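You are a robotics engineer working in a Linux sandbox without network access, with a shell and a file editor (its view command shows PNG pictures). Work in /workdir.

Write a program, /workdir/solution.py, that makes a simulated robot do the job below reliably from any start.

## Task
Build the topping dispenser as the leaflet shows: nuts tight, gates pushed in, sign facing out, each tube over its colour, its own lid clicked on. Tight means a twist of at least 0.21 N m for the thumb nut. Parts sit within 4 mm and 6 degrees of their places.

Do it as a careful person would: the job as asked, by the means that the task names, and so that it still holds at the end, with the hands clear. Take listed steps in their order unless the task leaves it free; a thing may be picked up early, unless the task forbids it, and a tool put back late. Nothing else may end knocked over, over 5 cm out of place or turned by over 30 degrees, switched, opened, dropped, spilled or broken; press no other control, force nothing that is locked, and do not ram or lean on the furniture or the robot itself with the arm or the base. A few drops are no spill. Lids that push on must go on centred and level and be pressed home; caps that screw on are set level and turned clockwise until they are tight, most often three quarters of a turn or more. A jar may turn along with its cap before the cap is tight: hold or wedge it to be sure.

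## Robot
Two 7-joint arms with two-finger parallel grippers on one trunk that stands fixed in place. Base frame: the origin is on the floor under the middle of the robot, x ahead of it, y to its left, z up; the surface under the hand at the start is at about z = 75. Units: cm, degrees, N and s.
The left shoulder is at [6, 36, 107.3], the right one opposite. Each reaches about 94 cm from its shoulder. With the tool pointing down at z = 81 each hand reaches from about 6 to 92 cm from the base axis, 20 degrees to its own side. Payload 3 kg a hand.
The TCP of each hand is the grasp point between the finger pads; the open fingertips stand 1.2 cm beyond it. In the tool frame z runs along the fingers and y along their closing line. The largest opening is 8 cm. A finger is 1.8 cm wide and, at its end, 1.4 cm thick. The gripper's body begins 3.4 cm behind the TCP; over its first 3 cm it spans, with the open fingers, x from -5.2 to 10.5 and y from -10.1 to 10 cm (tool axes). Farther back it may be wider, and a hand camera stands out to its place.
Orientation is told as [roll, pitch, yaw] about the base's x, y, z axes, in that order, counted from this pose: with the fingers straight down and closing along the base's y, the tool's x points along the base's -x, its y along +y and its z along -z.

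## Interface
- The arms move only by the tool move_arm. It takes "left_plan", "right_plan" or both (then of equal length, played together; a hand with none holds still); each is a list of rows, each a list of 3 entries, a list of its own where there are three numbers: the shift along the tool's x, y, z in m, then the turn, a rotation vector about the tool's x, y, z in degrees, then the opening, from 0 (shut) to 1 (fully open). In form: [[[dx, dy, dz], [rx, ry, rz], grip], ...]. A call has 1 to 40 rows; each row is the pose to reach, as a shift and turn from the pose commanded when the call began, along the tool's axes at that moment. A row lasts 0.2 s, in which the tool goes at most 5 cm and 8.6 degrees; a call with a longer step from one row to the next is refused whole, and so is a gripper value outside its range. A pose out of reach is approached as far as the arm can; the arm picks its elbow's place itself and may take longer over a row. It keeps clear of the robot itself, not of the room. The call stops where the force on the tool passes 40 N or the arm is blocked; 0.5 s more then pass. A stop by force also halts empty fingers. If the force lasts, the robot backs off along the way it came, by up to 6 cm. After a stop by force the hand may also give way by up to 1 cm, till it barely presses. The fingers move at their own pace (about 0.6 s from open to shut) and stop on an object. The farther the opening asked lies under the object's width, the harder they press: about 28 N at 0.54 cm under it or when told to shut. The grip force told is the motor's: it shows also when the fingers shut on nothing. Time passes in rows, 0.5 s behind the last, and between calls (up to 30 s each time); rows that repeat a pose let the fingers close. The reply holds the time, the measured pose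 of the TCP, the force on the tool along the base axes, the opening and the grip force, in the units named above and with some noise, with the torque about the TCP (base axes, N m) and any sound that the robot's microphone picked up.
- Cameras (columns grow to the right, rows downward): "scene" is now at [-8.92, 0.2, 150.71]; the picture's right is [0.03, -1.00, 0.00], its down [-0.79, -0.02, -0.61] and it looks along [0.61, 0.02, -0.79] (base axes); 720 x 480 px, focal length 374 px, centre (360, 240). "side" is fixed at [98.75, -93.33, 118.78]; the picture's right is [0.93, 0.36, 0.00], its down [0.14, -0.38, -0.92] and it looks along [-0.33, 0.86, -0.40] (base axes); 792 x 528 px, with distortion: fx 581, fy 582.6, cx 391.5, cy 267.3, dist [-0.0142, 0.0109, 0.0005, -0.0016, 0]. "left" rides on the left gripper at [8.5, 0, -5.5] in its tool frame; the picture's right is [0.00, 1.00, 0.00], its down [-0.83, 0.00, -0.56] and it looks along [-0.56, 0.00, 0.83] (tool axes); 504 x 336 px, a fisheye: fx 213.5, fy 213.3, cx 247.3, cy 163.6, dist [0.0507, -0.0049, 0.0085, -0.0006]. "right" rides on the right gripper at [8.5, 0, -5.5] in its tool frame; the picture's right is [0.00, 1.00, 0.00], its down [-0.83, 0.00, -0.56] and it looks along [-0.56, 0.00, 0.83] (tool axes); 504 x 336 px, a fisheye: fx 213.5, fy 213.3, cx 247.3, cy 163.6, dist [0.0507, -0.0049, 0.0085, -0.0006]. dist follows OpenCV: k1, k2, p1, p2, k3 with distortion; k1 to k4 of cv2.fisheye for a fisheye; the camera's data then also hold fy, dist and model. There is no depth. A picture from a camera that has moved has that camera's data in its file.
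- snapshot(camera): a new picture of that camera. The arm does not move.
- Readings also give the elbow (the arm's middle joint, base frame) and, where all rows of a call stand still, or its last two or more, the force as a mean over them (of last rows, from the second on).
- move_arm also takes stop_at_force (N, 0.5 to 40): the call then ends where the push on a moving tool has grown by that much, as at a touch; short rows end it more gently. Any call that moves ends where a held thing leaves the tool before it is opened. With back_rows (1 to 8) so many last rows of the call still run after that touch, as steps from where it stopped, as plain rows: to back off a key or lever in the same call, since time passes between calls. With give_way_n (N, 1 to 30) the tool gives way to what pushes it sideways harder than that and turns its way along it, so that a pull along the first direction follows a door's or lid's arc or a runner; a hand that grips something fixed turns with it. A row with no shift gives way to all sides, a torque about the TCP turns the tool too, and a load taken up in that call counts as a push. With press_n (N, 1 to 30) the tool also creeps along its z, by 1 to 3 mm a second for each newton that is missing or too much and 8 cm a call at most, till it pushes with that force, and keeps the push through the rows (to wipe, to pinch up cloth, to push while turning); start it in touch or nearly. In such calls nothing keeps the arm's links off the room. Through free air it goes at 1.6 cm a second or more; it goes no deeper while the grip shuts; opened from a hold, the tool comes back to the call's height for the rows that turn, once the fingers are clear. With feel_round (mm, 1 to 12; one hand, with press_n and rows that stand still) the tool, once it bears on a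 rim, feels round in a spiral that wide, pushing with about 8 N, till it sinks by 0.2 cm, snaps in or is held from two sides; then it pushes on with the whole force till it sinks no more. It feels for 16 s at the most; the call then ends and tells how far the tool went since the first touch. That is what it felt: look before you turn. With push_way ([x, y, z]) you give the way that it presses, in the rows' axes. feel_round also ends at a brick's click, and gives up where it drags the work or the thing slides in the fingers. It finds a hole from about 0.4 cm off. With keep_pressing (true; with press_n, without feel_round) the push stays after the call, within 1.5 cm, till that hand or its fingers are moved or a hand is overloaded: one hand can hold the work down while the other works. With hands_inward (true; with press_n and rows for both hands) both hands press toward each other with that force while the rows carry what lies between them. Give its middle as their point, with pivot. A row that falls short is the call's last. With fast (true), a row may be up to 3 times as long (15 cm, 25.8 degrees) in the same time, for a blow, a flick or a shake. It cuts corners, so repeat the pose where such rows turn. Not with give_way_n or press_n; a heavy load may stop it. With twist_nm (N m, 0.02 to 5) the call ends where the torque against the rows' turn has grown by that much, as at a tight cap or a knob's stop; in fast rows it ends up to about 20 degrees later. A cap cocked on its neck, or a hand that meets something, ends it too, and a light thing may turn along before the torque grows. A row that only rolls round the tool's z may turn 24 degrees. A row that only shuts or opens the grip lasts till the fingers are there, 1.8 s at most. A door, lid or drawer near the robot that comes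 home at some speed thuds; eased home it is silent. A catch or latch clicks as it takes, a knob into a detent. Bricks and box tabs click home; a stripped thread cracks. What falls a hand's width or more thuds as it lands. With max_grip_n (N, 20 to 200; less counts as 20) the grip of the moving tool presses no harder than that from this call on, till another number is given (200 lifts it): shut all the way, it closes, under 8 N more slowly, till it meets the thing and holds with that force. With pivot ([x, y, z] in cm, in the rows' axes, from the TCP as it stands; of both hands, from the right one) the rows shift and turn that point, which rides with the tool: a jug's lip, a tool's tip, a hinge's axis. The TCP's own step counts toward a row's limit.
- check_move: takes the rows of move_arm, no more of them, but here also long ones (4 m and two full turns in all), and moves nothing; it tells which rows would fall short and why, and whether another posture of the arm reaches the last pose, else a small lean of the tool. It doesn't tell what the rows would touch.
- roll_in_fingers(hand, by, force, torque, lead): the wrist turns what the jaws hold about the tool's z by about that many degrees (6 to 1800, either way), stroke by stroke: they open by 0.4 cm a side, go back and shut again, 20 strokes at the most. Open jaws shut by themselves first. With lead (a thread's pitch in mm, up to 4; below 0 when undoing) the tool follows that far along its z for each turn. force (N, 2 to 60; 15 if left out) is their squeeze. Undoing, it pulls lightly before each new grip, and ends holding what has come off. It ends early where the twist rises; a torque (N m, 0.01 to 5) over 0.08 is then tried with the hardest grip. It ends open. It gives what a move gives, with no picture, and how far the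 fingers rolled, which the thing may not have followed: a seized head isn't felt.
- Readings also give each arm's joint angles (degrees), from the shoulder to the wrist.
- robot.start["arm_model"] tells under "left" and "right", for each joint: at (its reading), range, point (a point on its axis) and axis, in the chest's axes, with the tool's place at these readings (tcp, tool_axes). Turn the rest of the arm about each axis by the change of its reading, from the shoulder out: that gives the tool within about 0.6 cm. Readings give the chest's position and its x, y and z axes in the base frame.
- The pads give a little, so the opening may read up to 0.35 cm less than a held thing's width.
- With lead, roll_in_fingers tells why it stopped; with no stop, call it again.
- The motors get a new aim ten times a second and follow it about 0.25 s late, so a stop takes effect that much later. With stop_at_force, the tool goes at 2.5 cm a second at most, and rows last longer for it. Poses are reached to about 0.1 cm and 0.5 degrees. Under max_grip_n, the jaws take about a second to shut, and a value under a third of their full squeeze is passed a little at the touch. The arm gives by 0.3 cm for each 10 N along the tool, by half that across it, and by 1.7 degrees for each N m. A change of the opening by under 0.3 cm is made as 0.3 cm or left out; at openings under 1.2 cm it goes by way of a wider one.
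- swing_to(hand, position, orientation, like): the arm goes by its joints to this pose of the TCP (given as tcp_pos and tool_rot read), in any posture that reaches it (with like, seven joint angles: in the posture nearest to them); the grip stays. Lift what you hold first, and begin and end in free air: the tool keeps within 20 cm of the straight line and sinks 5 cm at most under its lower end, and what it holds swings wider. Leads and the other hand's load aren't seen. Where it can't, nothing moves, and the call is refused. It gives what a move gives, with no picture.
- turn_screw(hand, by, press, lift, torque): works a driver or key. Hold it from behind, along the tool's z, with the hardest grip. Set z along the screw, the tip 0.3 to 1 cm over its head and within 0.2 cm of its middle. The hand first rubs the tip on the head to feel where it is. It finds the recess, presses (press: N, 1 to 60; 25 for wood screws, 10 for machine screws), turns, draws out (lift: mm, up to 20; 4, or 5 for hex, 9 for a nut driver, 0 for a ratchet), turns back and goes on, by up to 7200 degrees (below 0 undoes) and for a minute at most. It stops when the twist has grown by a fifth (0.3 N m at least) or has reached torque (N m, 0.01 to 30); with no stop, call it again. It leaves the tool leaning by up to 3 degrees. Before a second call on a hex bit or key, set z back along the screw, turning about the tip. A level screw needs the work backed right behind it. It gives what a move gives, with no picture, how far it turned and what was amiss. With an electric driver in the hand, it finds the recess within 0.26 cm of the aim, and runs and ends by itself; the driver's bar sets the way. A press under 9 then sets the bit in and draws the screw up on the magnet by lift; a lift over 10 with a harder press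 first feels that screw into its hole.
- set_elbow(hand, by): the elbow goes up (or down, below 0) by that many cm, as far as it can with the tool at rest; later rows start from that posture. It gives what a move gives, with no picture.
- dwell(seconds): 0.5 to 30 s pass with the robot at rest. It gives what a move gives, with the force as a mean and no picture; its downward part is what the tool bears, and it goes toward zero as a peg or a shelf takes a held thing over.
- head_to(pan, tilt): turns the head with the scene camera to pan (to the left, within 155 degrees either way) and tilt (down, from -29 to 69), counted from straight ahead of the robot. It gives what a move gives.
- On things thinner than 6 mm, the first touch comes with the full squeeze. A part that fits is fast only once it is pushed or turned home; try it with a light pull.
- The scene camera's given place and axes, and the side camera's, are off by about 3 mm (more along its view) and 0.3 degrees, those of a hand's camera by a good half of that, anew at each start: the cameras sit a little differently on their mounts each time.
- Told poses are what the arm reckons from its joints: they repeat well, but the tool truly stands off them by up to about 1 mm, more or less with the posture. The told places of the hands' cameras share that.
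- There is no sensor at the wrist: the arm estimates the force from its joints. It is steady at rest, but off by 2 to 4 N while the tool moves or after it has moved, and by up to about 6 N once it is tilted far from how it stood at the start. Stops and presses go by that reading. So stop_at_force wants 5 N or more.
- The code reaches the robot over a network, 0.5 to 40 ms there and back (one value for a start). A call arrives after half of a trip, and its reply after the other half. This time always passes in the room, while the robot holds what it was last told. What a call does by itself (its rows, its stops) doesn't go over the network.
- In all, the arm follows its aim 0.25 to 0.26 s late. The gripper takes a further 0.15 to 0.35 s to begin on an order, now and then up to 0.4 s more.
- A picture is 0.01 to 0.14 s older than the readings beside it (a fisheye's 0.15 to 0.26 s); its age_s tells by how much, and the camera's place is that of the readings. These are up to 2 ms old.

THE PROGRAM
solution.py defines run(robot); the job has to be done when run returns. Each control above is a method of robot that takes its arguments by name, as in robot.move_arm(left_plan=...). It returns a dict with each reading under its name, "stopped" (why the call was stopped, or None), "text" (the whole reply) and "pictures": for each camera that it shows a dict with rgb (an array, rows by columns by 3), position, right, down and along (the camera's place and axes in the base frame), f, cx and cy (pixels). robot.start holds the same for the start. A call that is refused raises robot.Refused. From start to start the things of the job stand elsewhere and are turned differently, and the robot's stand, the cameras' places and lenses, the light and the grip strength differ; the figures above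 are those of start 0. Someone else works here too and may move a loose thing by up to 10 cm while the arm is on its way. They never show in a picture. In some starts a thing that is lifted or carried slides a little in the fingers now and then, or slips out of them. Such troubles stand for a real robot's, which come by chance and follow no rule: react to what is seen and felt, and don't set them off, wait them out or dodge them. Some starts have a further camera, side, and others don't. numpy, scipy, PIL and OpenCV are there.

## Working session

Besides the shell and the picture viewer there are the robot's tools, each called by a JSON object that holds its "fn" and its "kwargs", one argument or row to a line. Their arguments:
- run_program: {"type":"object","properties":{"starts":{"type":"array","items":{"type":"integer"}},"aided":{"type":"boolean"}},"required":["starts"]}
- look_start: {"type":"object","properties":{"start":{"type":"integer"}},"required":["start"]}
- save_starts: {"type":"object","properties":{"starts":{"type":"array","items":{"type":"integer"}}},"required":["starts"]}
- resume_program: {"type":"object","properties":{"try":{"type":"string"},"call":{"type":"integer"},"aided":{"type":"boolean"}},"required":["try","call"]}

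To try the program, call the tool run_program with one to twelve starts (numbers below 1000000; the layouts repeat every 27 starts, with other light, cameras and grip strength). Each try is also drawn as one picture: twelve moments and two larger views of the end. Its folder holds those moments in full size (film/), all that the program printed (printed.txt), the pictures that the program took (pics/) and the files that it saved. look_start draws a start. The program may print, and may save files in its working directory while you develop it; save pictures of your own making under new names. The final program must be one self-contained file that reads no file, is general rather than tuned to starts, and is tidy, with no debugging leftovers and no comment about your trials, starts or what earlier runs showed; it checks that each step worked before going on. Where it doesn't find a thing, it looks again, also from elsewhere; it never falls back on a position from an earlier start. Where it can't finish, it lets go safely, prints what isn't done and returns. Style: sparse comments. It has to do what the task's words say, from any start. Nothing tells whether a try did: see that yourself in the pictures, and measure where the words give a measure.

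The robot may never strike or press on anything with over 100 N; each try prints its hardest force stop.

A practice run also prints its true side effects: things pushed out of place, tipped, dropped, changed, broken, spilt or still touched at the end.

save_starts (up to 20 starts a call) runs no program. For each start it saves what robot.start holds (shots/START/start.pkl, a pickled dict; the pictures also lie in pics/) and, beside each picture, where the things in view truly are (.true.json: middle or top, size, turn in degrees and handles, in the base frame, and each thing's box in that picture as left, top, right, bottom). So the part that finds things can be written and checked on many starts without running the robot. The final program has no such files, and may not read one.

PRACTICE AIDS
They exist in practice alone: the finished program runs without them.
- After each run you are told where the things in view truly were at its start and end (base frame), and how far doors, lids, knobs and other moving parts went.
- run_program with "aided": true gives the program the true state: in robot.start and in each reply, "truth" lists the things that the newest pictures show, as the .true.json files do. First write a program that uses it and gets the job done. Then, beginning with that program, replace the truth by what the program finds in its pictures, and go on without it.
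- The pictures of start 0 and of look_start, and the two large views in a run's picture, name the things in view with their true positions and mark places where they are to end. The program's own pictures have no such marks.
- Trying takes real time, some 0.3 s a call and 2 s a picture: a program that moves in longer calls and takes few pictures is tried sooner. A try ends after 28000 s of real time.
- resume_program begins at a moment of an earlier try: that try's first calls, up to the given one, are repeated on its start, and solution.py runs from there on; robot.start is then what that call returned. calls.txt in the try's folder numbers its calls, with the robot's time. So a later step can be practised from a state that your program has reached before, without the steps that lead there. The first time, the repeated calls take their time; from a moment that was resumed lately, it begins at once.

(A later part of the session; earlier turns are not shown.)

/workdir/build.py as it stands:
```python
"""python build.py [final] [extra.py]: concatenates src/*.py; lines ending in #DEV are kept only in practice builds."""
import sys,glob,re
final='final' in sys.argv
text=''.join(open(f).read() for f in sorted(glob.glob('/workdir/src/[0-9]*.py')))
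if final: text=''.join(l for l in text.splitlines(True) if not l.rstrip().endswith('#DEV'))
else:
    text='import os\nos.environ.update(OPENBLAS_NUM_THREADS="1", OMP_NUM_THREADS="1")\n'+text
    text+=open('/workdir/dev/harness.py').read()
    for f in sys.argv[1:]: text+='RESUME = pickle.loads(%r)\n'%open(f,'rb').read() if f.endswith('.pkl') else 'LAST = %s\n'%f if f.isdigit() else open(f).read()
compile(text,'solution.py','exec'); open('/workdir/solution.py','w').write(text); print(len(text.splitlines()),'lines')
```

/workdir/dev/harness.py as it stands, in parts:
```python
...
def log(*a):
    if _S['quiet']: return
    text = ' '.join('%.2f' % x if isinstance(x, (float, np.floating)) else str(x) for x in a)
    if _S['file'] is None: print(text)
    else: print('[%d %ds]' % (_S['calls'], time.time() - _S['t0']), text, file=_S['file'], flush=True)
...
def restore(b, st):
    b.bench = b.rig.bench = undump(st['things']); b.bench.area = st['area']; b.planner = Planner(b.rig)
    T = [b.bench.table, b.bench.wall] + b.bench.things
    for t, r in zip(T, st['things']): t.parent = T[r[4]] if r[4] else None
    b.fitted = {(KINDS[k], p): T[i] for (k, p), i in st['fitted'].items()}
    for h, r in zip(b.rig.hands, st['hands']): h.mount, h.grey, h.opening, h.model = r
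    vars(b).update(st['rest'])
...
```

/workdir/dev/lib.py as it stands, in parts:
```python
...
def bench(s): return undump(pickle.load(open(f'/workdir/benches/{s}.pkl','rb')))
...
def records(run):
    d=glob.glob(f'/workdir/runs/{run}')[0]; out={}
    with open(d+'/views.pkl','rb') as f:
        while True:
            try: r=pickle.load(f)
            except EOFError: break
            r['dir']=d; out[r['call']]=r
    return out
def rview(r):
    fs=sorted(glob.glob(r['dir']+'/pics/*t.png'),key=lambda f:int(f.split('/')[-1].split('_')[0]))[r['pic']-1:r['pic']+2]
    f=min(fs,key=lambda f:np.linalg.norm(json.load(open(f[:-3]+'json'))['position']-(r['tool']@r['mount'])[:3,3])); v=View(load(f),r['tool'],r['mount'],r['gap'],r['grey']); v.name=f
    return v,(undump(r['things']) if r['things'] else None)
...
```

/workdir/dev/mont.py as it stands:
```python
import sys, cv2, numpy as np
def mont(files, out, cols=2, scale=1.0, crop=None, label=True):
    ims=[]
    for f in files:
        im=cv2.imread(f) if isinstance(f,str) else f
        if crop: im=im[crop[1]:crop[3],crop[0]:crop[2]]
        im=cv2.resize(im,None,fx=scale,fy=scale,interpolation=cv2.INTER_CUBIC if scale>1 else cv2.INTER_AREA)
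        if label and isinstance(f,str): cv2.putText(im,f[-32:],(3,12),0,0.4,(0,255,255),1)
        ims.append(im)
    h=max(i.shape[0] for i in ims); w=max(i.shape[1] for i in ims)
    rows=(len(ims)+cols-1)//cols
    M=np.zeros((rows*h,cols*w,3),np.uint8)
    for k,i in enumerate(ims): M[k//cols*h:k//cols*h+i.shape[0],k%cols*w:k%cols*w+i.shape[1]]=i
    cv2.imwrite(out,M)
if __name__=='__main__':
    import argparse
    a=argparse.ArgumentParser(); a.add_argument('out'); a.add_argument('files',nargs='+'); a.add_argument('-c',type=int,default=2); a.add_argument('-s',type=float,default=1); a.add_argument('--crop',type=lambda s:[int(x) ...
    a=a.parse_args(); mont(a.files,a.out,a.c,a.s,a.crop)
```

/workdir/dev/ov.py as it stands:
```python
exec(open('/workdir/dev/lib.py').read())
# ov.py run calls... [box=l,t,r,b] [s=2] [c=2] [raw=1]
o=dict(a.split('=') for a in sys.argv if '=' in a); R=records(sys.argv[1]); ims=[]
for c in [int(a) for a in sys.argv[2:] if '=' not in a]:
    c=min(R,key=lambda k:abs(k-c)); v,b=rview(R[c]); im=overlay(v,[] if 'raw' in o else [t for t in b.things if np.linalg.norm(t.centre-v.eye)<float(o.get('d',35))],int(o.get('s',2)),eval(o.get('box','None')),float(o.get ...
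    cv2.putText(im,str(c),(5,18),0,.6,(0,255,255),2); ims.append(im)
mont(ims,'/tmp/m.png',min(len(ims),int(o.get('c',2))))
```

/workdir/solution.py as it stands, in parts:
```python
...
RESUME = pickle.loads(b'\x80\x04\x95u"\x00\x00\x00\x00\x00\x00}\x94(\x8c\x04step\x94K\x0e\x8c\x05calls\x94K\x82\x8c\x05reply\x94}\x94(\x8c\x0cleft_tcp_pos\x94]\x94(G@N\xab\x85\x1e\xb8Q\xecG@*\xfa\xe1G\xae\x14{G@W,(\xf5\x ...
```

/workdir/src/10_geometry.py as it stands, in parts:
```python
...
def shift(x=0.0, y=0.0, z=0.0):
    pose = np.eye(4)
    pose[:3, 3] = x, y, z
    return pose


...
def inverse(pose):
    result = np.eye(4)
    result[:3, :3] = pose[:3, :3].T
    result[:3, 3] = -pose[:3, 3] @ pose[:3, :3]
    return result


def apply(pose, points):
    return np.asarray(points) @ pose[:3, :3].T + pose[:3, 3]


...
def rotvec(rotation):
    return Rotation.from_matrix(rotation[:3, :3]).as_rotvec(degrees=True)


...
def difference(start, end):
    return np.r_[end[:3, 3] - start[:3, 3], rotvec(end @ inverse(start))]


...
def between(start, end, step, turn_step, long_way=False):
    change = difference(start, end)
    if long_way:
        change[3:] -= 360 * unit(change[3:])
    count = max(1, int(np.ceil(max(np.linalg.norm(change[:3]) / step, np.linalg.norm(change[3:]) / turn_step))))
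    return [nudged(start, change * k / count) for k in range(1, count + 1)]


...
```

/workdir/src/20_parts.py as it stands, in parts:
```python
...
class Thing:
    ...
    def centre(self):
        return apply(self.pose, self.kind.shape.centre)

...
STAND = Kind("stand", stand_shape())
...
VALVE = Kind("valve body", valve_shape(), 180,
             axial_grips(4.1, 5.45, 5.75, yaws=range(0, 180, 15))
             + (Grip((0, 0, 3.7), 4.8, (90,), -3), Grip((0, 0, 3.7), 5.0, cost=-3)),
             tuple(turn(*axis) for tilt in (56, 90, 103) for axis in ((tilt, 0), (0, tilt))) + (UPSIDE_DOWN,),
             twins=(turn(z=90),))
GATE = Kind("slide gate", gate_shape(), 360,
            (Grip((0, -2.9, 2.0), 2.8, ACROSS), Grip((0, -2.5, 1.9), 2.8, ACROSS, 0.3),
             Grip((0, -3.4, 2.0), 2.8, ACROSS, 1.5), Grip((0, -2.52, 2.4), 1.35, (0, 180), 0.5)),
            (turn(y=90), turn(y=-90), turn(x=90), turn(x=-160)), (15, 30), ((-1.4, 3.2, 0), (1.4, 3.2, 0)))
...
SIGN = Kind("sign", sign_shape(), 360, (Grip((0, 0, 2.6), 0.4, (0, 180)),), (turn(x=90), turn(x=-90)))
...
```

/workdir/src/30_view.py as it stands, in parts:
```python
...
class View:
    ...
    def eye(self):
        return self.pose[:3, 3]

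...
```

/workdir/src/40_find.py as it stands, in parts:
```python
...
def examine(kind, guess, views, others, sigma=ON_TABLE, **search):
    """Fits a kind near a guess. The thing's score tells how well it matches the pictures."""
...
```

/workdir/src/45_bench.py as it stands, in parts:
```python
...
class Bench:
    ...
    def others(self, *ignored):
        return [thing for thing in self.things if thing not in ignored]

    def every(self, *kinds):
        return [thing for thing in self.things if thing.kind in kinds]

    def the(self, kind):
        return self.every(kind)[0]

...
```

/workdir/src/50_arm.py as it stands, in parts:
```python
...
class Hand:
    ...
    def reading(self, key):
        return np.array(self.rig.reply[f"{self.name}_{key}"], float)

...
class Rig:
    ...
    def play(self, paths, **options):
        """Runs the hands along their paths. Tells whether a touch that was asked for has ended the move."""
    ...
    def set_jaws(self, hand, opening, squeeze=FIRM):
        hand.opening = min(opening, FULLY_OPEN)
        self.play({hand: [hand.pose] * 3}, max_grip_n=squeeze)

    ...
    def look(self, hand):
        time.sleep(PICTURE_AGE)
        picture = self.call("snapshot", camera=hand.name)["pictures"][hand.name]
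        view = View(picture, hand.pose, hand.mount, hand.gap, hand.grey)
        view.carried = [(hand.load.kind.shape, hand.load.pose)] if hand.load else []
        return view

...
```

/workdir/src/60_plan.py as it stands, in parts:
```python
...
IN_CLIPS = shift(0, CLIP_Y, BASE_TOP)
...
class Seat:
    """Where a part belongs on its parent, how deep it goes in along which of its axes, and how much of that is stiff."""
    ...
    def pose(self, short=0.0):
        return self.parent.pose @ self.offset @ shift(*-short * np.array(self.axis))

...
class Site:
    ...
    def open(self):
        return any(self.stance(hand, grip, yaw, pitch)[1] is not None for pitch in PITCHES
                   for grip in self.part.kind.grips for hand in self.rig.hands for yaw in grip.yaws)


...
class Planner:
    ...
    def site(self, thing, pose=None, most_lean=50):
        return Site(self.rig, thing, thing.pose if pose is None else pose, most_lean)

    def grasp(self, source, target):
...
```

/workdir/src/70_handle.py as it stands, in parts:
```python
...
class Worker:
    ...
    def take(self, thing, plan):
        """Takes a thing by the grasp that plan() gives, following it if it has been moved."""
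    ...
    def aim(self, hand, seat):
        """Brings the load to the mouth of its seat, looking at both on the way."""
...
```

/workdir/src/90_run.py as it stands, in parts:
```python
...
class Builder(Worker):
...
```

View /tmp/m.png

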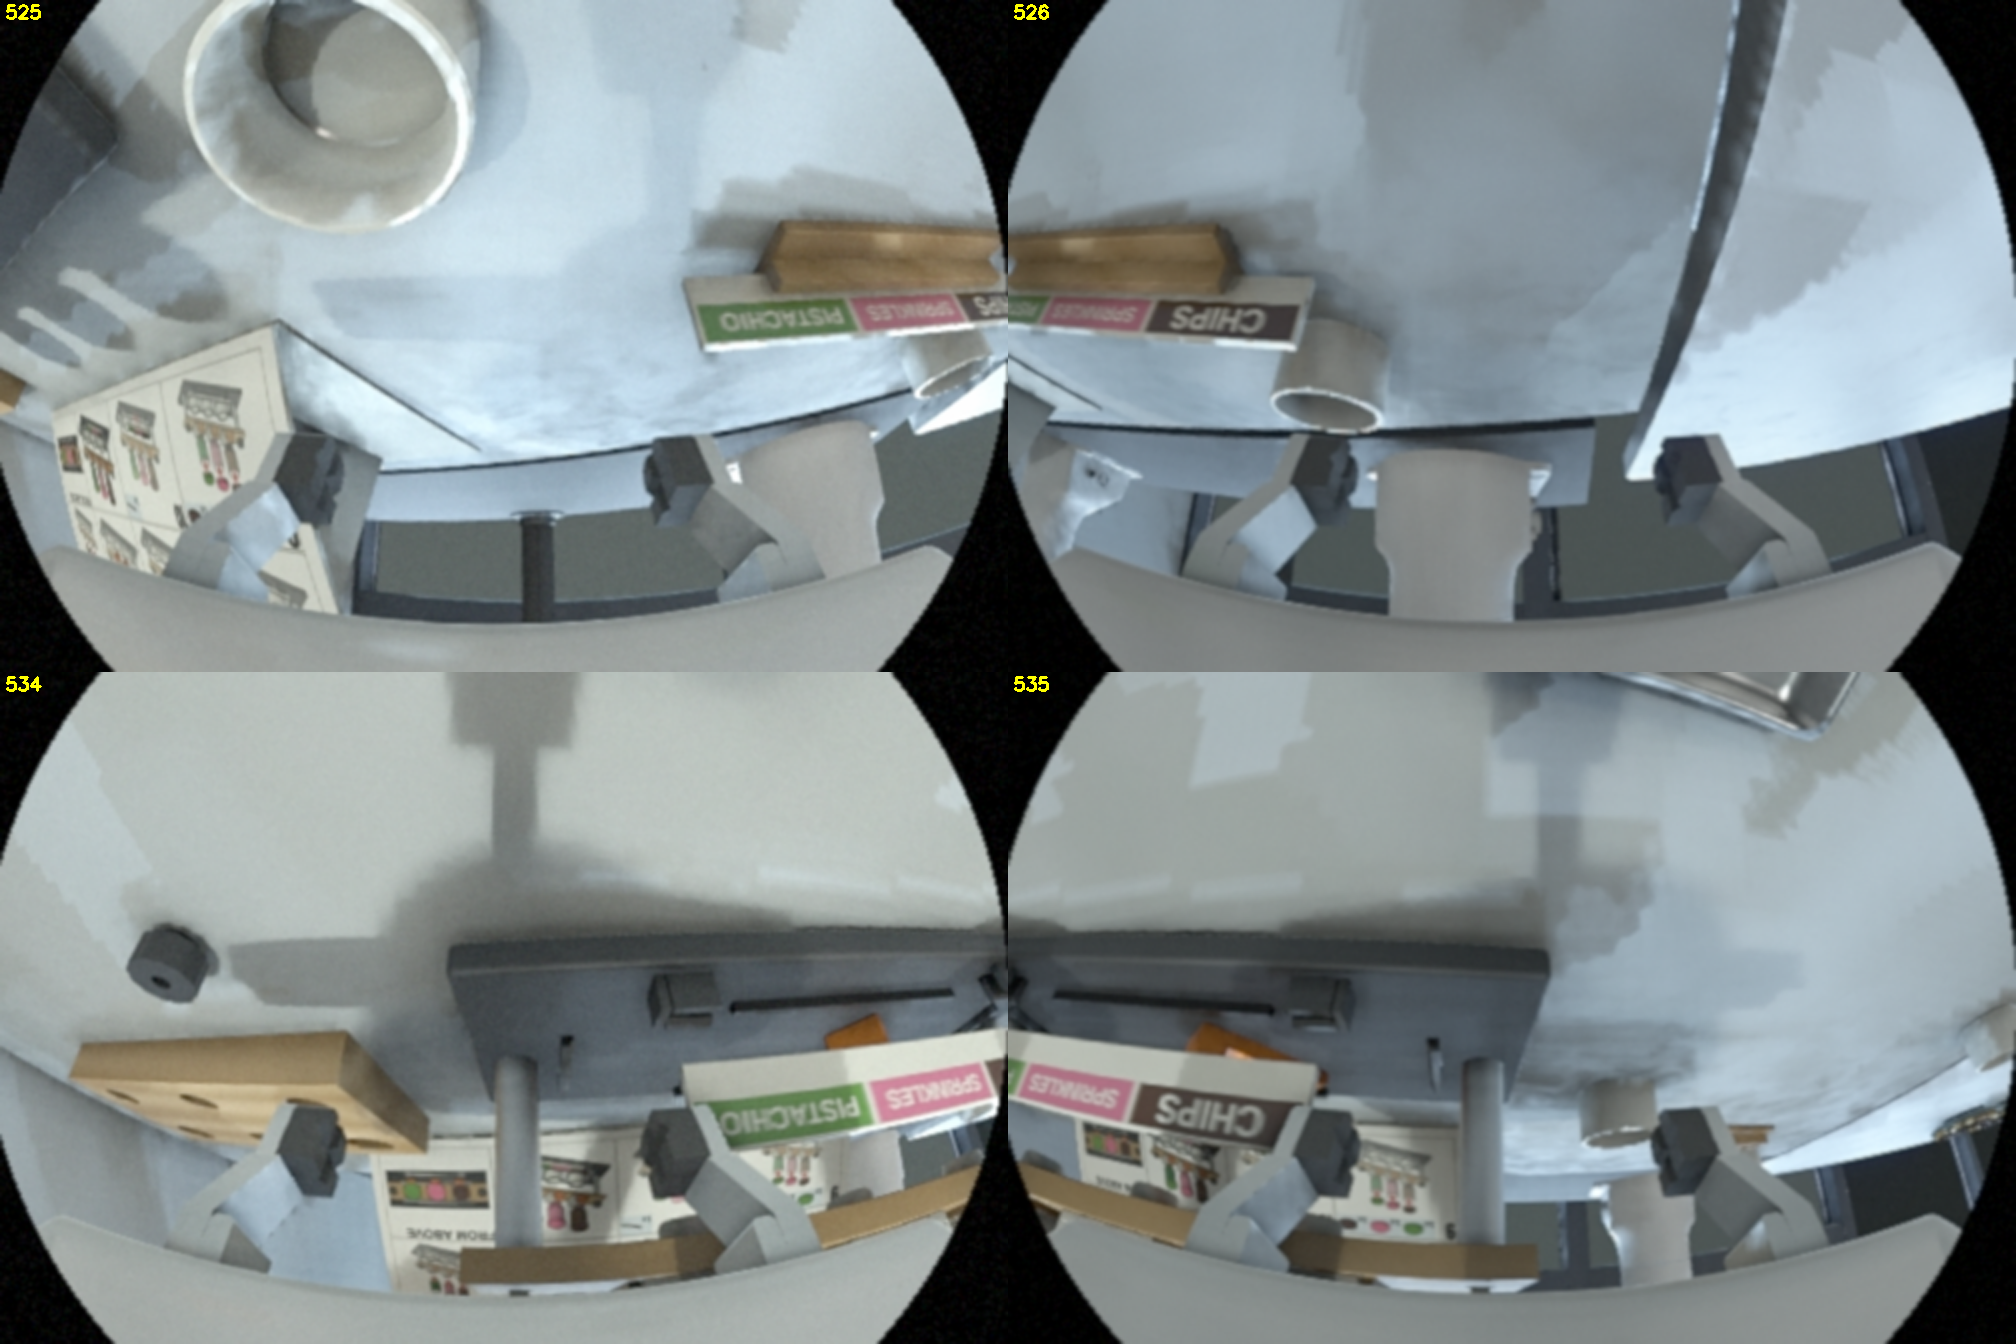

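```bash
cd /workdir && cat dev/lib.py | sed -n 1,80p | cut -c1-220; cat > /tmp/a.py <<'EOF'
exec(open('/workdir/dev/lib.py').read())
R=records('030_start20')
for cs in ((534,535),(641,642),(640,641)):
    if not all(c in R for c in cs): print([c for c in R if c>600]); continue
    vs=[rview(R[c])[0] for c in cs]; b=rview(R[cs[0]])[1]
    st,sg=b.the(STAND),b.the(SIGN)
    s2=examine(STAND,st.pose,vs,b.others(st),(.3,.3,.2,0,0,1),reach=15,starts=100)
    g2=examine(SIGN,sg.pose,vs,b.others(sg),(.3,.3,.3,5,5,1),reach=15,starts=100)
    print('stand',difference(st.pose,s2.pose),s2.score); print('sign',difference(sg.pose,g2.pose),g2.score)
    print('rel',difference(np.eye(4),inverse(s2.pose@IN_CLIPS)@g2.pose))
EOF
python /tmp/a.py; python dev/ov.py 030_start20 534 s=6 box=300,130,440,270; cp /tmp/m.png /tmp/m1.png;  python dev/ov.py 030_start20 535 s=6 box=60,130,200,270; python -c "
import cv2,numpy as np
cv2.imwrite('/tmp/m.png',np.hstack([cv2.imread('/tmp/m1.png'),cv2.imread('/tmp/m.png')]))"
```

```text
import os; os.environ.update(OPENBLAS_NUM_THREADS="1")
import sys,glob,json,time; sys.path.insert(0,'/workdir/dev')
from cam import load
from mont import mont
for _f in sorted(glob.glob('/workdir/src/[0-9]*.py')): exec(compile(open(_f).read(),_f,'exec'))
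exec(open('/workdir/dev/harness.py').read())
NAMES={'dispenser stand':STAND,'crumb tray':TRAY,'dispenser bridge':BRIDGE,'topping sign':SIGN,'topping cup':CUP,'valve body':VALVE,'slide gate':GATE,'chocolate chip tube':TUBE,'sprinkle tube':TUBE,'pistachio tube':TUBE}
def truth(s):
    th=[]
    for f in sorted(glob.glob(f'/workdir/shots/{s}/pics/*.true.json')):
        for t in json.load(open(f))['things']:
            if not any(u['name']==t['name'] and u.get('centre')==t.get('centre') for u in th): th.append(t)
    return th
MOUNT=shift(8.5,0,-5.5)@turn(y=-34.2)@turn(z=90)
def fview(f,gap=8.):
    p=load(f); told=np.eye(4); told[:3]=np.column_stack([p[k] for k in("right","down","along","position")])
    m=shift(*([-.11,-.03,.03] if 'left' in f else [.04,.02,.06]))@MOUNT
    v=View(p,told@inverse(m),m,gap); v.name=f; return v
def sviews(s):
    vs=[fview(f) for f in sorted(glob.glob(f'/workdir/runs/008_start{s}/pics/*t.png')+glob.glob(f'/workdir/runs/01[01]_start{s}/pics/*t.png')) if '000_' not in f]
    for h in('left','right'):
        own=[v for v in vs if h in v.name]; align_with_fingertips(own); g=np.median([v.grey for v in own],0)
        for v in own: v.grey=g
    return vs
SS=(0,1,2,4,5,9,12,14,18,21,23,26)
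def bench(s): return undump(pickle.load(open(f'/workdir/benches/{s}.pkl','rb')))
COL={'stand':(0,0,0),'crumb tray':(150,150,150),'bridge':(60,150,200),'cup':(200,200,200),'thumb nut':(40,40,40),'valve body':(200,120,80),'slide gate':(0,120,255),'tube':(160,60,160),'brown lid':(30,60,100),'pink lid':(
def plot(b,title='',k=3.6,ghosts=()):
    c=b.table.pose[:2,3]; W,H=int(128*k),int(86*k); im=np.full((H,W,3),255,'u1')
    px=lambda p:np.round(np.stack([W/2-(p[...,1]-c[1])*k,H/2-(p[...,0]-c[0])*k],-1)).astype('i4')
    for t in [b.table,b.wall]+b.every(EASEL_FOOT)+[t for t in b.things if t.kind is not EASEL_FOOT]:
        for h in t.kind.shape.hulls: cv2.fillConvexPoly(im,cv2.convexHull(px(apply(t.pose,h))),COL.get(t.kind.name,(0,0,220)))
        if t.kind is STAND: cv2.line(im,*map(tuple,px(apply(t.pose,[(-9,-5,0),(9,-5,0)])).tolist()),(255,255,255),1)
    for t in ghosts: cv2.polylines(im,[cv2.convexHull(px(apply(t.pose,t.kind.shape.hulls[0])))],True,(0,0,255))
    for y in(-36,36): cv2.circle(im,tuple(px(np.array([6,y])).tolist()),int(80*k),(255,180,180))
    cv2.putText(im,str(title),(20,18),0,.6,(0,0,255),2); return im
class FakeRobot:
    Refused=KeyError
    def __init__(s): s.start=pickle.load(open('/workdir/shots/0/start.pkl','rb'))
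def offline(b):
    rig=Rig(FakeRobot()); rig.bench=b
    for h in rig.hands: rig.reply[h.name+'_tcp_pos']=h.rest[:3,3].tolist(); rig.reply[h.name+'_tool_rot']=[0,0,0]
    return rig,Planner(rig)
def records(run):
    d=glob.glob(f'/workdir/runs/{run}')[0]; out={}
    with open(d+'/views.pkl','rb') as f:
        while True:
            try: r=pickle.load(f)
            except EOFError: break
            r['dir']=d; out[r['call']]=r
    return out
def rview(r):
    fs=sorted(glob.glob(r['dir']+'/pics/*t.png'),key=lambda f:int(f.split('/')[-1].split('_')[0]))[r['pic']-1:r['pic']+2]
    f=min(fs,key=lambda f:np.linalg.norm(json.load(open(f[:-3]+'json'))['position']-(r['tool']@r['mount'])[:3,3])); v=View(load(f),r['tool'],r['mount'],r['gap'],r['grey']); v.name=f
    return v,(undump(r['things']) if r['things'] else None)
def grid(v,pose,axis,at,a0,a1,b0,b1,s,gamma=1.,tick=1.):
    i,j={'z':(0,1),'y':(0,2),'x':(1,2)}[axis]; a,b=np.meshgrid(np.arange(a0,a1,1/s),np.arange(b1,b0,-1/s)); Q=np.full(a.shape+(3,),float(at)); Q[...,i]=a; Q[...,j]=b
    im=cv2.remap(v.rgb[...,::-1].copy(),v.project(apply(pose,Q)).astype('f4'),None,cv2.INTER_CUBIC); im=(255*np.clip(im/255,0,1)**gamma).astype('u1')
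    A,B=[np.arange(np.ceil(l/tick)*tick,h,tick) for l,h in((a0,a1),(b0,b1))]
    for a in A:
        for b in B: cv2.circle(im,(int(round((a-a0)*s)),int(round((b1-b)*s))),1,(0,0,255),-1)
        cv2.putText(im,'%g'%a,(int((a-a0)*s)-4,10),0,0.35,(0,0,255))
    for b in B: cv2.putText(im,'%g'%b,(0,int((b1-b)*s)+3),0,0.35,(0,0,255))
    return im
def builder(f):
    b=Builder(FakeRobot()); st=pickle.load(open('/workdir/runs/'+f+'.pkl','rb')); restore(b,st)
    for h in b.rig.hands: b.rig.reply.update({h.name+'_tcp_pos':h.rest[:3,3].tolist(),h.name+'_tool_rot':[0,0,0],h.name+'_joint angles':h.posture(h.rest)[0]})
    b.rig.reply.update(st.get('reply',{})); return b
def why(S,n=6):
    """best near-misses of a site"""
    rig=S.rig; out=[]
    for p,g,h in itertools.product(PITCHES,S.part.kind.grips,rig.hands):
        for y in g.yaws:
            for sy in S.part.kind.symmetries:
                t=S.part.pose@sy@pointing_down(g.centre,y,p)
                if lean_of(t)>S.most_lean+3 or h.slack(t)<-3: continue
                own=h.balls(t,g.width+g.play); r=rig.rooms(own,S.things); o=rig.other(h); ap=rig.rooms(np.vstack([coarse(own)+(0,0,z,0) for z in range(0,26,3)]),rig.bench.tall)
                m={'slack':h.slack(t)-.4,'slack12':h.slack(raised(t,12))-.4,'table':over_table(own)-.1,'self':rig.rooms(own,[S.part])[0]-.1,S.things[r.argmin()].kind.name:r.min()-.35,'arms':rig.arms_apart({h:raised(t,12)
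                out.append((-sum(min(v,0) for v in m.values()),'%s %s y%d p%d lean%.0f yaw%.0f '%(h.name,g.centre,y,p,lean_of(t),yaw_of(t))+' '.join('%s%.1f'%kv for kv in m.items() if kv[1]<0)))
    print(S.part.kind.name,P(S.part.pose),sum(o[0]==0 for o in out),'open'); [print('  ',o[1]) for o in sorted(out)[:n]]
stand [-0.53  0.06 -0.28  0.    0.   -0.14] 0.4971639781405984
sign [-0.47 -0.14 -0.3  -0.32 -7.6   0.21] 0.6542500740604281
rel [-0.19 -0.07  2.98 -7.61 -0.04  0.35]
[611, 612, 616, 618, 620, 622, 624, 626, 629, 631, 633, 637, 639, 641, 645, 646, 654, 655, 712, 713, 717, 718]
[611, 612, 616, 618, 620, 622, 624, 626, 629, 631, 633, 637, 639, 641, 645, 646, 654, 655, 712, 713, 717, 718]
```

View /tmp/m.png

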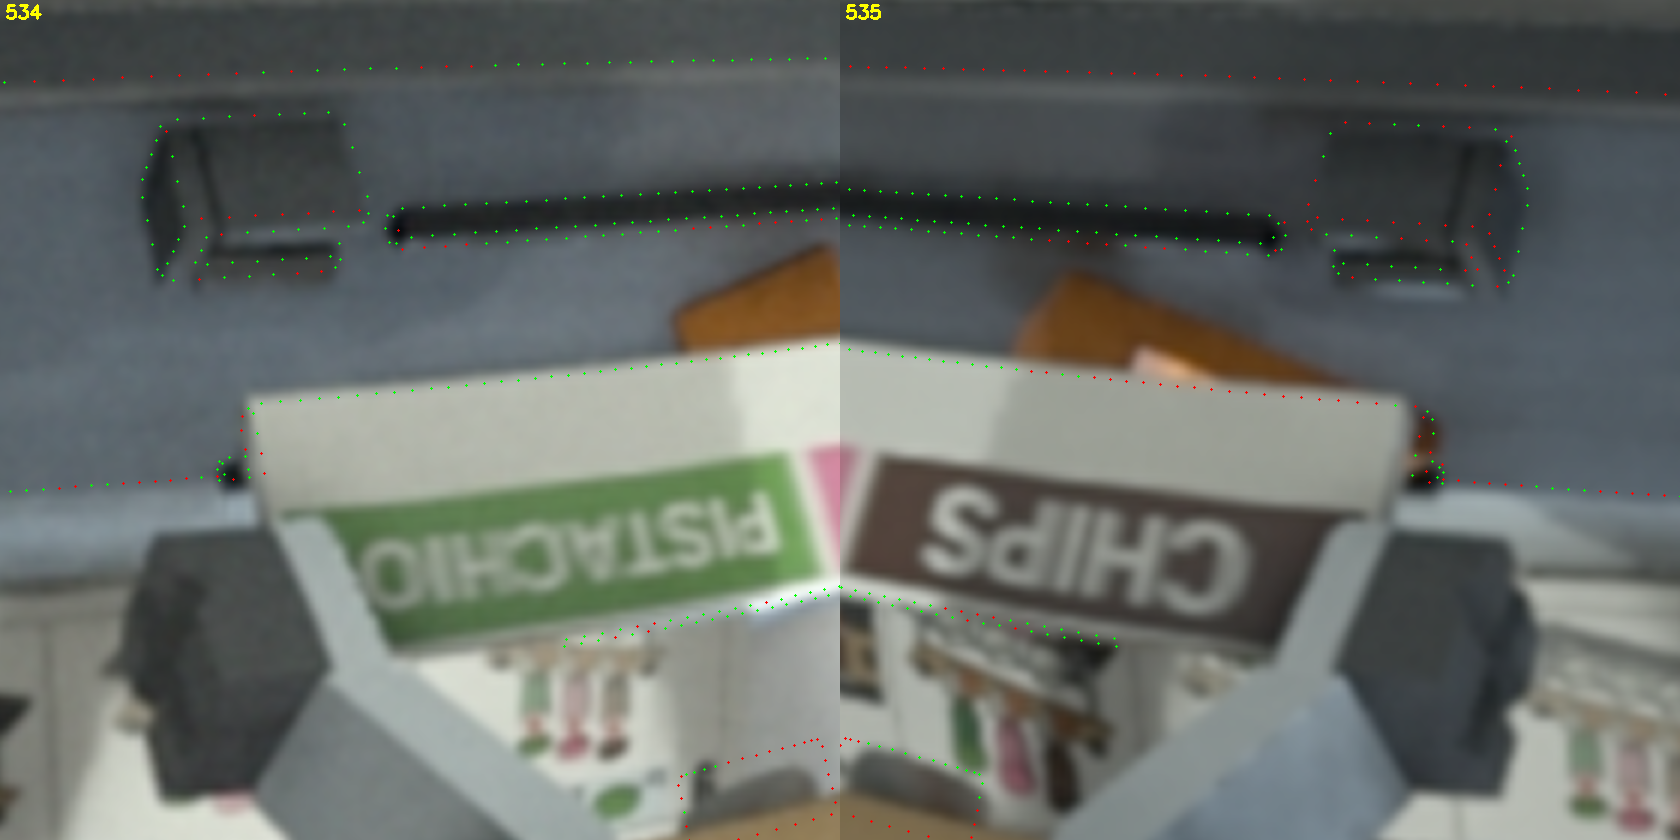

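```bash
cd /workdir && cat > dev/p_gate.py <<'EOF'
def practice(robot):
    b=Builder(robot); restore(b,RESUME); rig=b.rig; pl=b.planner
    seat=Seat(b.fitted[VALVE,0],shift(0,-.65,2.72),5.03,axis=(0,1,0))
    direct=lambda t:pl.grasp(pl.site(t),pl.site(t,seat.pose(),20))
    g=max(b.bench.every(GATE),key=lambda t:t.centre[0])
    hand=b.take(g,lambda:direct(g)).hand; b.aim(hand,seat); hold=hand.hold; S=seat.pose()
    def rep(n,look=False):
        L=inverse(S)@hand.pose@hold; tr=''
        if look:
            rig.look(hand); tr=[(t['name'][-6:],t['centre'],t['tilt']) for t in rig.reply['truth'] if np.linalg.norm(np.array(t['centre'])[:2]-S[:2,3])<6]
        log(n,'tip',apply(L,(0,3.2,0))-(0,3.2,0),rotvec(L),'F',hand.reading('contact_force'),tr)
    def step(d,n=None):
        goal=shift(*seat.way*d)@hand.pose
        rig.play({hand:between(hand.pose,goal,.1,5)+[goal]*3},stop_at_force=30)
    def to(s):
        goal=seat.pose(s)@inverse(hold)
        rig.play({hand:between(hand.pose,goal,.1,5)+[goal]*3},stop_at_force=30)
    rep('start',1)
    for s in (5.0,4.7,4.4,4.1,3.8,3.5,3,2.5,2,1.5,1):
        to(s); rep('%.1f'%s,1)
        if hand.reading('contact_force')[0]>17: break
    for d in (-.5,-.5,-.5,.5,.5,.5): step(d); rep('held %.1f'%d,1)
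    hand.load=None; rig.set_jaws(hand,4); rep('open',1)
    for d in (-.5,-.5,-.5,.5,.5,.5): step(d); rep('free %.1f'%d)
    rig.set_jaws(hand,0); rep('shut',1)
    for d in (-.5,-.5,-.5,.5,.5,.5): step(d); rep('held %.1f'%d,1)
    rig.set_jaws(hand,4); rep('open',1)
EOF
python build.py dev/p_gate.py runs/026_start20/state_14.pkl
```

```text
2286 lines
```

{"fn": "resume_program", "kwargs": {
  "try": "026_start20",
  "call": 130,
  "aided": true
}}

```text
start 20: the program ran to its end; ended at 345 s after 81 calls; force stops 0; side effects: none; picture: runs/031_start20/film.png
truly, at the start (base frame, cm): dispenser stand middle [61.7, 5.9, 80.9], turned 86.0 degrees; crumb tray middle [85.5, -11.4, 75.8], turned -5.0 degrees; dispenser bridge middle [49.6, 9.0, 75.8], turned 90.0 degrees; topping sign middle [63.8, -22.4, 76.9], turned 110.0 degrees; topping cup middle [51.3, -16.3, 76.6], turned 160.0 degrees; valve body middle [58.0, 31.2, 78.3], turned 90.0 degrees; slide gate middle [66.2, 60.9, 76.3], turned -81.0 degrees; chocolate chip tube middle [48.4, 58.9, 79.6], turned -172.0 degrees; topping cup middle [60.5, -44.6, 76.6], turned 173.0 degrees; valve body middle [78.7, 23.1, 77.7], turned -106.0 degrees; slide gate middle [83.0, 34.1, 76.3], turned 165.0 degrees; sprinkle tube middle [50.0, 31.2, 80.3], turned 90.0 degrees; topping cup middle [31.7, -37.4, 76.6], turned 137.0 degrees; valve body middle [69.8, 50.1, 77.7], turned 60.0 degrees; slide gate middle [69.7, 40.6, 76.3], turned -134.0 degrees; pistachio tube middle [40.2, 40.6, 79.6], turned 118.0 degrees
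truly, at the end (base frame, cm): dispenser stand middle [61.7, 5.9, 80.9], turned 86.0 degrees; crumb tray middle [85.5, -11.4, 75.8], turned -5.0 degrees; dispenser bridge middle [60.9, 5.9, 85.2], turned -94.0 degrees; topping sign middle [63.8, -22.4, 76.9], turned 110.0 degrees; topping cup middle [51.3, -16.3, 76.6], turned 160.0 degrees; valve body middle [61.4, 13.5, 86.2], turned 85.0 degrees; slide gate middle [66.2, 60.9, 76.3], turned -81.0 degrees; chocolate chip tube middle [48.4, 58.9, 79.6], turned -172.0 degrees; topping cup middle [60.5, -44.6, 76.6], turned 173.0 degrees; valve body middle [60.9, 5.9, 86.2], turned 86.0 degrees; slide gate middle [63.7, 5.7, 87.4], turned 86.0 degrees; sprinkle tube middle [50.0, 31.2, 80.3], turned 90.0 degrees; topping cup middle [31.7, -37.4, 76.6], turned 137.0 degrees; valve body middle [60.4, -1.7, 86.2], turned -93.0 degrees; slide gate middle [69.7, 40.6, 76.3], turned -134.0 degrees; pistachio tube middle [40.2, 40.6, 79.6], turned 118.0 degrees
```

```bash
cd /workdir && grep -vE "move_arm" runs/031_start20/log.txt | sed -E 's/ +/ /g; s/0\././g' | cut -c1-260 | tail -42
```

```text
[130 0s] take slide gate (83.00 34.07 75.00|165.0 t.0) left Grip(centre=(0, -3.4, 2.0), width=2.8, yaws=(90, 270), cost=1.5, play=1.6) lean 0 2.47
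[133 5s] refit slide gate (82.98 34.07 75.00|164.9 t.0) [-.02 -. . . . -.06] .74
[135 7s] refit slide gate (83.01 34.10 75.00|165.0 t.0) [.02 .02 . . . .05] .71
[140 12s] gripped 2.81 18.8 [-.4 .2 1.5] [-.04 -. -.05 .01 .41 .02]
[143 19s] hold [ .02 -.03] .69 gap 2.81
[143 19s] refit valve body (61.06 5.83 83.40|86.2 t.0) [ .04 .03 . . . -.23] .64
[145 22s] hold [-. .] .68 gap 2.81
[152 29s] settle .10 .03
[153 30s] start tip [-.03 -5.46 -.01] [ .3 -.1 .1] F [-1.3 1.7 .4] [(' stand', [61.7, 5.9, 8.9], 0), ('bridge', [61.0, 5.9, 85.2], 0), ('e body', [61.1, 5.8, 86.2], 0), ('e gate', [67.2, 5.4, 87.4], 0)]
[155 34s] 5.0 tip [-.02 -5.01 -.02] [-. .1 .11] F [ 1.1 -.2 .4] [(' stand', [61.7, 5.9, 8.9], 0), ('bridge', [61.0, 5.9, 85.2], 0), ('e body', [61.1, 5.8, 86.2], 0), ('e gate', [66.7, 5.5, 87.4], 0)]
[157 43s] 4.7 tip [ .05 -4.72 -.01] [-. .1 .11] F [-.3 -.5 -1. ] [(' stand', [61.7, 5.9, 8.9], 0), ('bridge', [61.0, 5.9, 85.2], 0), ('e body', [6.9, 5.9, 86.2], 0), ('e gate', [66.4, 5.6, 87.4], 0)]
[159 54s] 4.4 tip [ .03 -4.56 .13] [-.2 .1 .11] F [ 5.2 -.9 2. ] [(' stand', [61.7, 5.9, 8.9], 0), ('bridge', [61.0, 5.9, 85.2], 0), ('e body', [6.9, 5.9, 86.2], 2), ('e gate', [66.3, 5.6, 87.5], 0)]
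[161 65s] 4.1 tip [ .03 -4.25 .08] [-. -.3 -.3] F [1.3 .5 1.1] [(' stand', [61.7, 5.9, 8.9], 0), ('bridge', [61.0, 5.9, 85.2], 0), ('e body', [6.9, 5.9, 86.2], 1), ('e gate', [66.0, 5.5, 87.5], 0)]
[163 76s] 3.8 tip [ .07 -3.89 .12] [-.1 .3 -.19] F [12.8 . 3.4] [(' stand', [61.7, 5.9, 81.0], 1), ('bridge', [6.8, 5.9, 85.3], 1), ('e body', [6.7, 5.9, 86.2], 1), ('e gate', [65.6, 5.6, 87.5], 1)]
[165 91s] 3.5 tip [ .01 -3.6 .18] [ .1 -.1 .3] F [13. .8 5.8] [(' stand', [61.6, 5.9, 81.0], 2), ('bridge', [6.7, 5.9, 85.3], 2), ('e body', [6.5, 5.9, 86.3], 2), ('e gate', [65.3, 5.6, 87.6], 0)]
[167 109s] 3.0 tip [ .01 -3.02 -.01] [-.2 -.1 -.29] F [15.2 2. 7.2] [(' stand', [61.7, 5.9, 8.9], 0), ('bridge', [6.9, 5.9, 85.2], 0), ('e body', [6.8, 5.9, 86.2], 0), ('e gate', [64.8, 5.6, 87.4], 0)]
[169 126s] 2.5 tip [ .01 -2.43 -.04] [-. -. .31] F [13.9 1.6 4.5] [(' stand', [61.7, 5.9, 8.9], 0), ('bridge', [6.9, 5.9, 85.2], 0), ('e body', [6.8, 5.9, 86.2], 0), ('e gate', [64.2, 5.7, 87.4], 0)]
[171 142s] 2.0 tip [-. -2.01 -.02] [ .1 -. -.19] F [11.9 2. 6. ] [(' stand', [61.7, 5.9, 8.9], 0), ('bridge', [6.9, 5.9, 85.2], 0), ('e body', [6.8, 5.9, 86.2], 0), ('e gate', [63.7, 5.7, 87.4], 0)]
[173 159s] 1.5 tip [ .03 -1.55 .03] [ .1 .1 -.19] F [12.9 2.1 5.7] [(' stand', [61.7, 5.9, 8.9], 0), ('bridge', [6.9, 5.9, 85.2], 0), ('e body', [6.8, 5.9, 86.2], 0), ('e gate', [63.3, 5.7, 87.4], 0)]
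[175 176s] 1.0 tip [-.01 -1.01 .06] [-.4 .1 .4] F [13.1 .9 6.3] [(' stand', [61.6, 5.9, 81.0], 1), ('bridge', [6.8, 5.9, 85.3], 1), ('e body', [6.7, 5.9, 86.2], 1), ('e gate', [62.8, 5.8, 87.5], 1)]
[177 191s] held -.5 tip [-.01 -1.15 -.02] [.1 .1 .01] F [3.7 4.1 8.1] [(' stand', [61.7, 5.9, 8.9], 0), ('bridge', [6.9, 5.9, 85.2], 0), ('e body', [6.8, 5.9, 86.2], 0), ('e gate', [62.9, 5.7, 87.4], 0)]
[179 205s] held -.5 tip [-.1 -1.42 -.11] [ .5 -. -.09] F [-2.1 3.2 5.7] [(' stand', [61.7, 5.9, 8.9], 0), ('bridge', [61.0, 5.9, 85.2], 2), ('e body', [61.0, 5.8, 86.2], 2), ('e gate', [63.1, 5.6, 87.4], 3)]
[181 218s] held -.5 tip [-.09 -1.63 -.19] [ .8 -.2 -.3] F [-6.5 3.8 5.6] [(' stand', [61.7, 5.9, 8.9], 0), ('bridge', [61.1, 5.9, 85.2], 3), ('e body', [61.2, 5.8, 86.2], 3), ('e gate', [63.3, 5.6, 87.3], 4)]
[183 230s] held .5 tip [-.1 -1.51 -.25] [ .2 -.1 . ] F [2.2 .5 3.5] [(' stand', [61.7, 5.9, 8.9], 0), ('bridge', [61.1, 5.9, 85.2], 3), ('e body', [61.1, 5.8, 86.2], 3), ('e gate', [63.2, 5.6, 87.3], 3)]
[185 242s] held .5 tip [-.08 -1.31 -.23] [-.5 -. .11] F [6.8 1.4 3.3] [(' stand', [61.7, 5.9, 8.9], 0), ('bridge', [61.0, 5.9, 85.2], 1), ('e body', [6.9, 5.9, 86.2], 1), ('e gate', [63.0, 5.7, 87.4], 3)]
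[187 256s] held .5 tip [-.04 -1.09 -.1 ] [-.8 .1 .1] F [14.8 1.9 4.7] [(' stand', [61.6, 5.9, 81.0], 1), ('bridge', [6.8, 5.9, 85.2], 1), ('e body', [6.7, 5.9, 86.2], 1), ('e gate', [62.8, 5.7, 87.5], 1)]
[189 265s] open tip [-.02 -1.2 -.1 ] [-.8 .1 .1] F [.1 1.2 .4] [(' stand', [61.7, 5.9, 8.9], 0), ('bridge', [6.9, 5.9, 85.2], 0), ('e body', [6.9, 5.9, 86.2], 0), ('e gate', [62.9, 5.7, 87.4], 2)]
[190 267s] free -.5 tip [-.18 -.9 -.42] [ .3 -.2 .1] F [-.6 2.3 .8] 
[191 268s] free -.5 tip [-.17 -1.37 -.43] [ .2 -.2 .1] F [ .3 -.4 1.4] 
[192 269s] free -.5 tip [-.2 -1.94 -.41] [ .3 -.2 .1] F [-2.3 -.3 .6] 
[193 270s] free .5 tip [-.18 -1.46 -.41] [ .2 -.2 .1] F [ 1.2 -.5 .9] 
[194 272s] free .5 tip [-.22 -.99 -.39] [ .3 -.2 .1] F [.1 2. 1. ] 
[195 273s] free .5 tip [-.16 -.52 -.44] [ .3 -.2 .1] F [ .8 .3 -.9] 
[197 283s] shut tip [-.16 -.39 -.42] [ .2 -.2 . ] F [2.3 3.5 1. ] [(' stand', [61.7, 5.9, 8.9], 0), ('bridge', [6.9, 5.9, 85.2], 0), ('e body', [6.9, 5.9, 86.2], 0), ('e gate', [63.0, 5.6, 87.4], 2)]
[199 297s] held -.5 tip [-.12 -.71 -.44] [ .6 -.3 -.1] F [-8.2 3.9 .5] [(' stand', [61.7, 5.9, 8.9], 0), ('bridge', [61.1, 5.9, 85.2], 0), ('e body', [61.2, 5.8, 86.2], 1), ('e gate', [63.3, 5.6, 87.4], 2)]
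[201 308s] held -.5 tip [-.14 -1.1 -.39] [ .8 -.1 . ] F [-9.7 4.4 .2] [(' stand', [61.7, 5.9, 8.9], 0), ('bridge', [61.1, 5.9, 85.2], 1), ('e body', [61.2, 5.8, 86.3], 4), ('e gate', [63.7, 5.6, 87.5], 3)]
[203 319s] held -.5 tip [-.09 -1.54 -.43] [ .9 -.2 -.1] F [-11.2 2.7 1.1] [(' stand', [61.7, 5.9, 8.9], 0), ('bridge', [61.1, 5.9, 85.2], 1), ('e body', [61.2, 5.8, 86.4], 6), ('e gate', [64.1, 5.6, 87.5], 4)]
[205 333s] held .5 tip [-.1 -1.51 -.49] [.1 . .21] F [1.2 2.5 .7] [(' stand', [61.7, 5.9, 8.9], 0), ('bridge', [61.1, 5.9, 85.2], 0), ('e body', [61.2, 5.8, 86.4], 5), ('e gate', [64.0, 5.6, 87.5], 3)]
[207 348s] held .5 tip [-.1 -1.2 -.45] [-.4 -. .21] F [6.1 .8 .3] [(' stand', [61.7, 5.9, 8.9], 0), ('bridge', [6.9, 5.9, 85.2], 0), ('e body', [6.9, 5.8, 86.3], 1), ('e gate', [63.7, 5.6, 87.5], 2)]
[209 362s] held .5 tip [-.05 -.95 -.32] [-.8 -. .21] F [13.7 1.1 1.4] [(' stand', [61.6, 5.9, 81.0], 1), ('bridge', [6.8, 5.9, 85.3], 1), ('e body', [6.7, 5.9, 86.4], 1), ('e gate', [63.4, 5.7, 87.6], 1)]
[211 370s] open tip [-.03 -1.1 -.4 ] [-1.1 .1 .2] F [-.3 .2 .1] [(' stand', [61.7, 5.9, 8.9], 0), ('bridge', [6.9, 5.9, 85.2], 0), ('e body', [6.9, 5.9, 86.2], 0), ('e gate', [63.7, 5.7, 87.4], 2)]
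[211 370s] end; cpu 2.24
```

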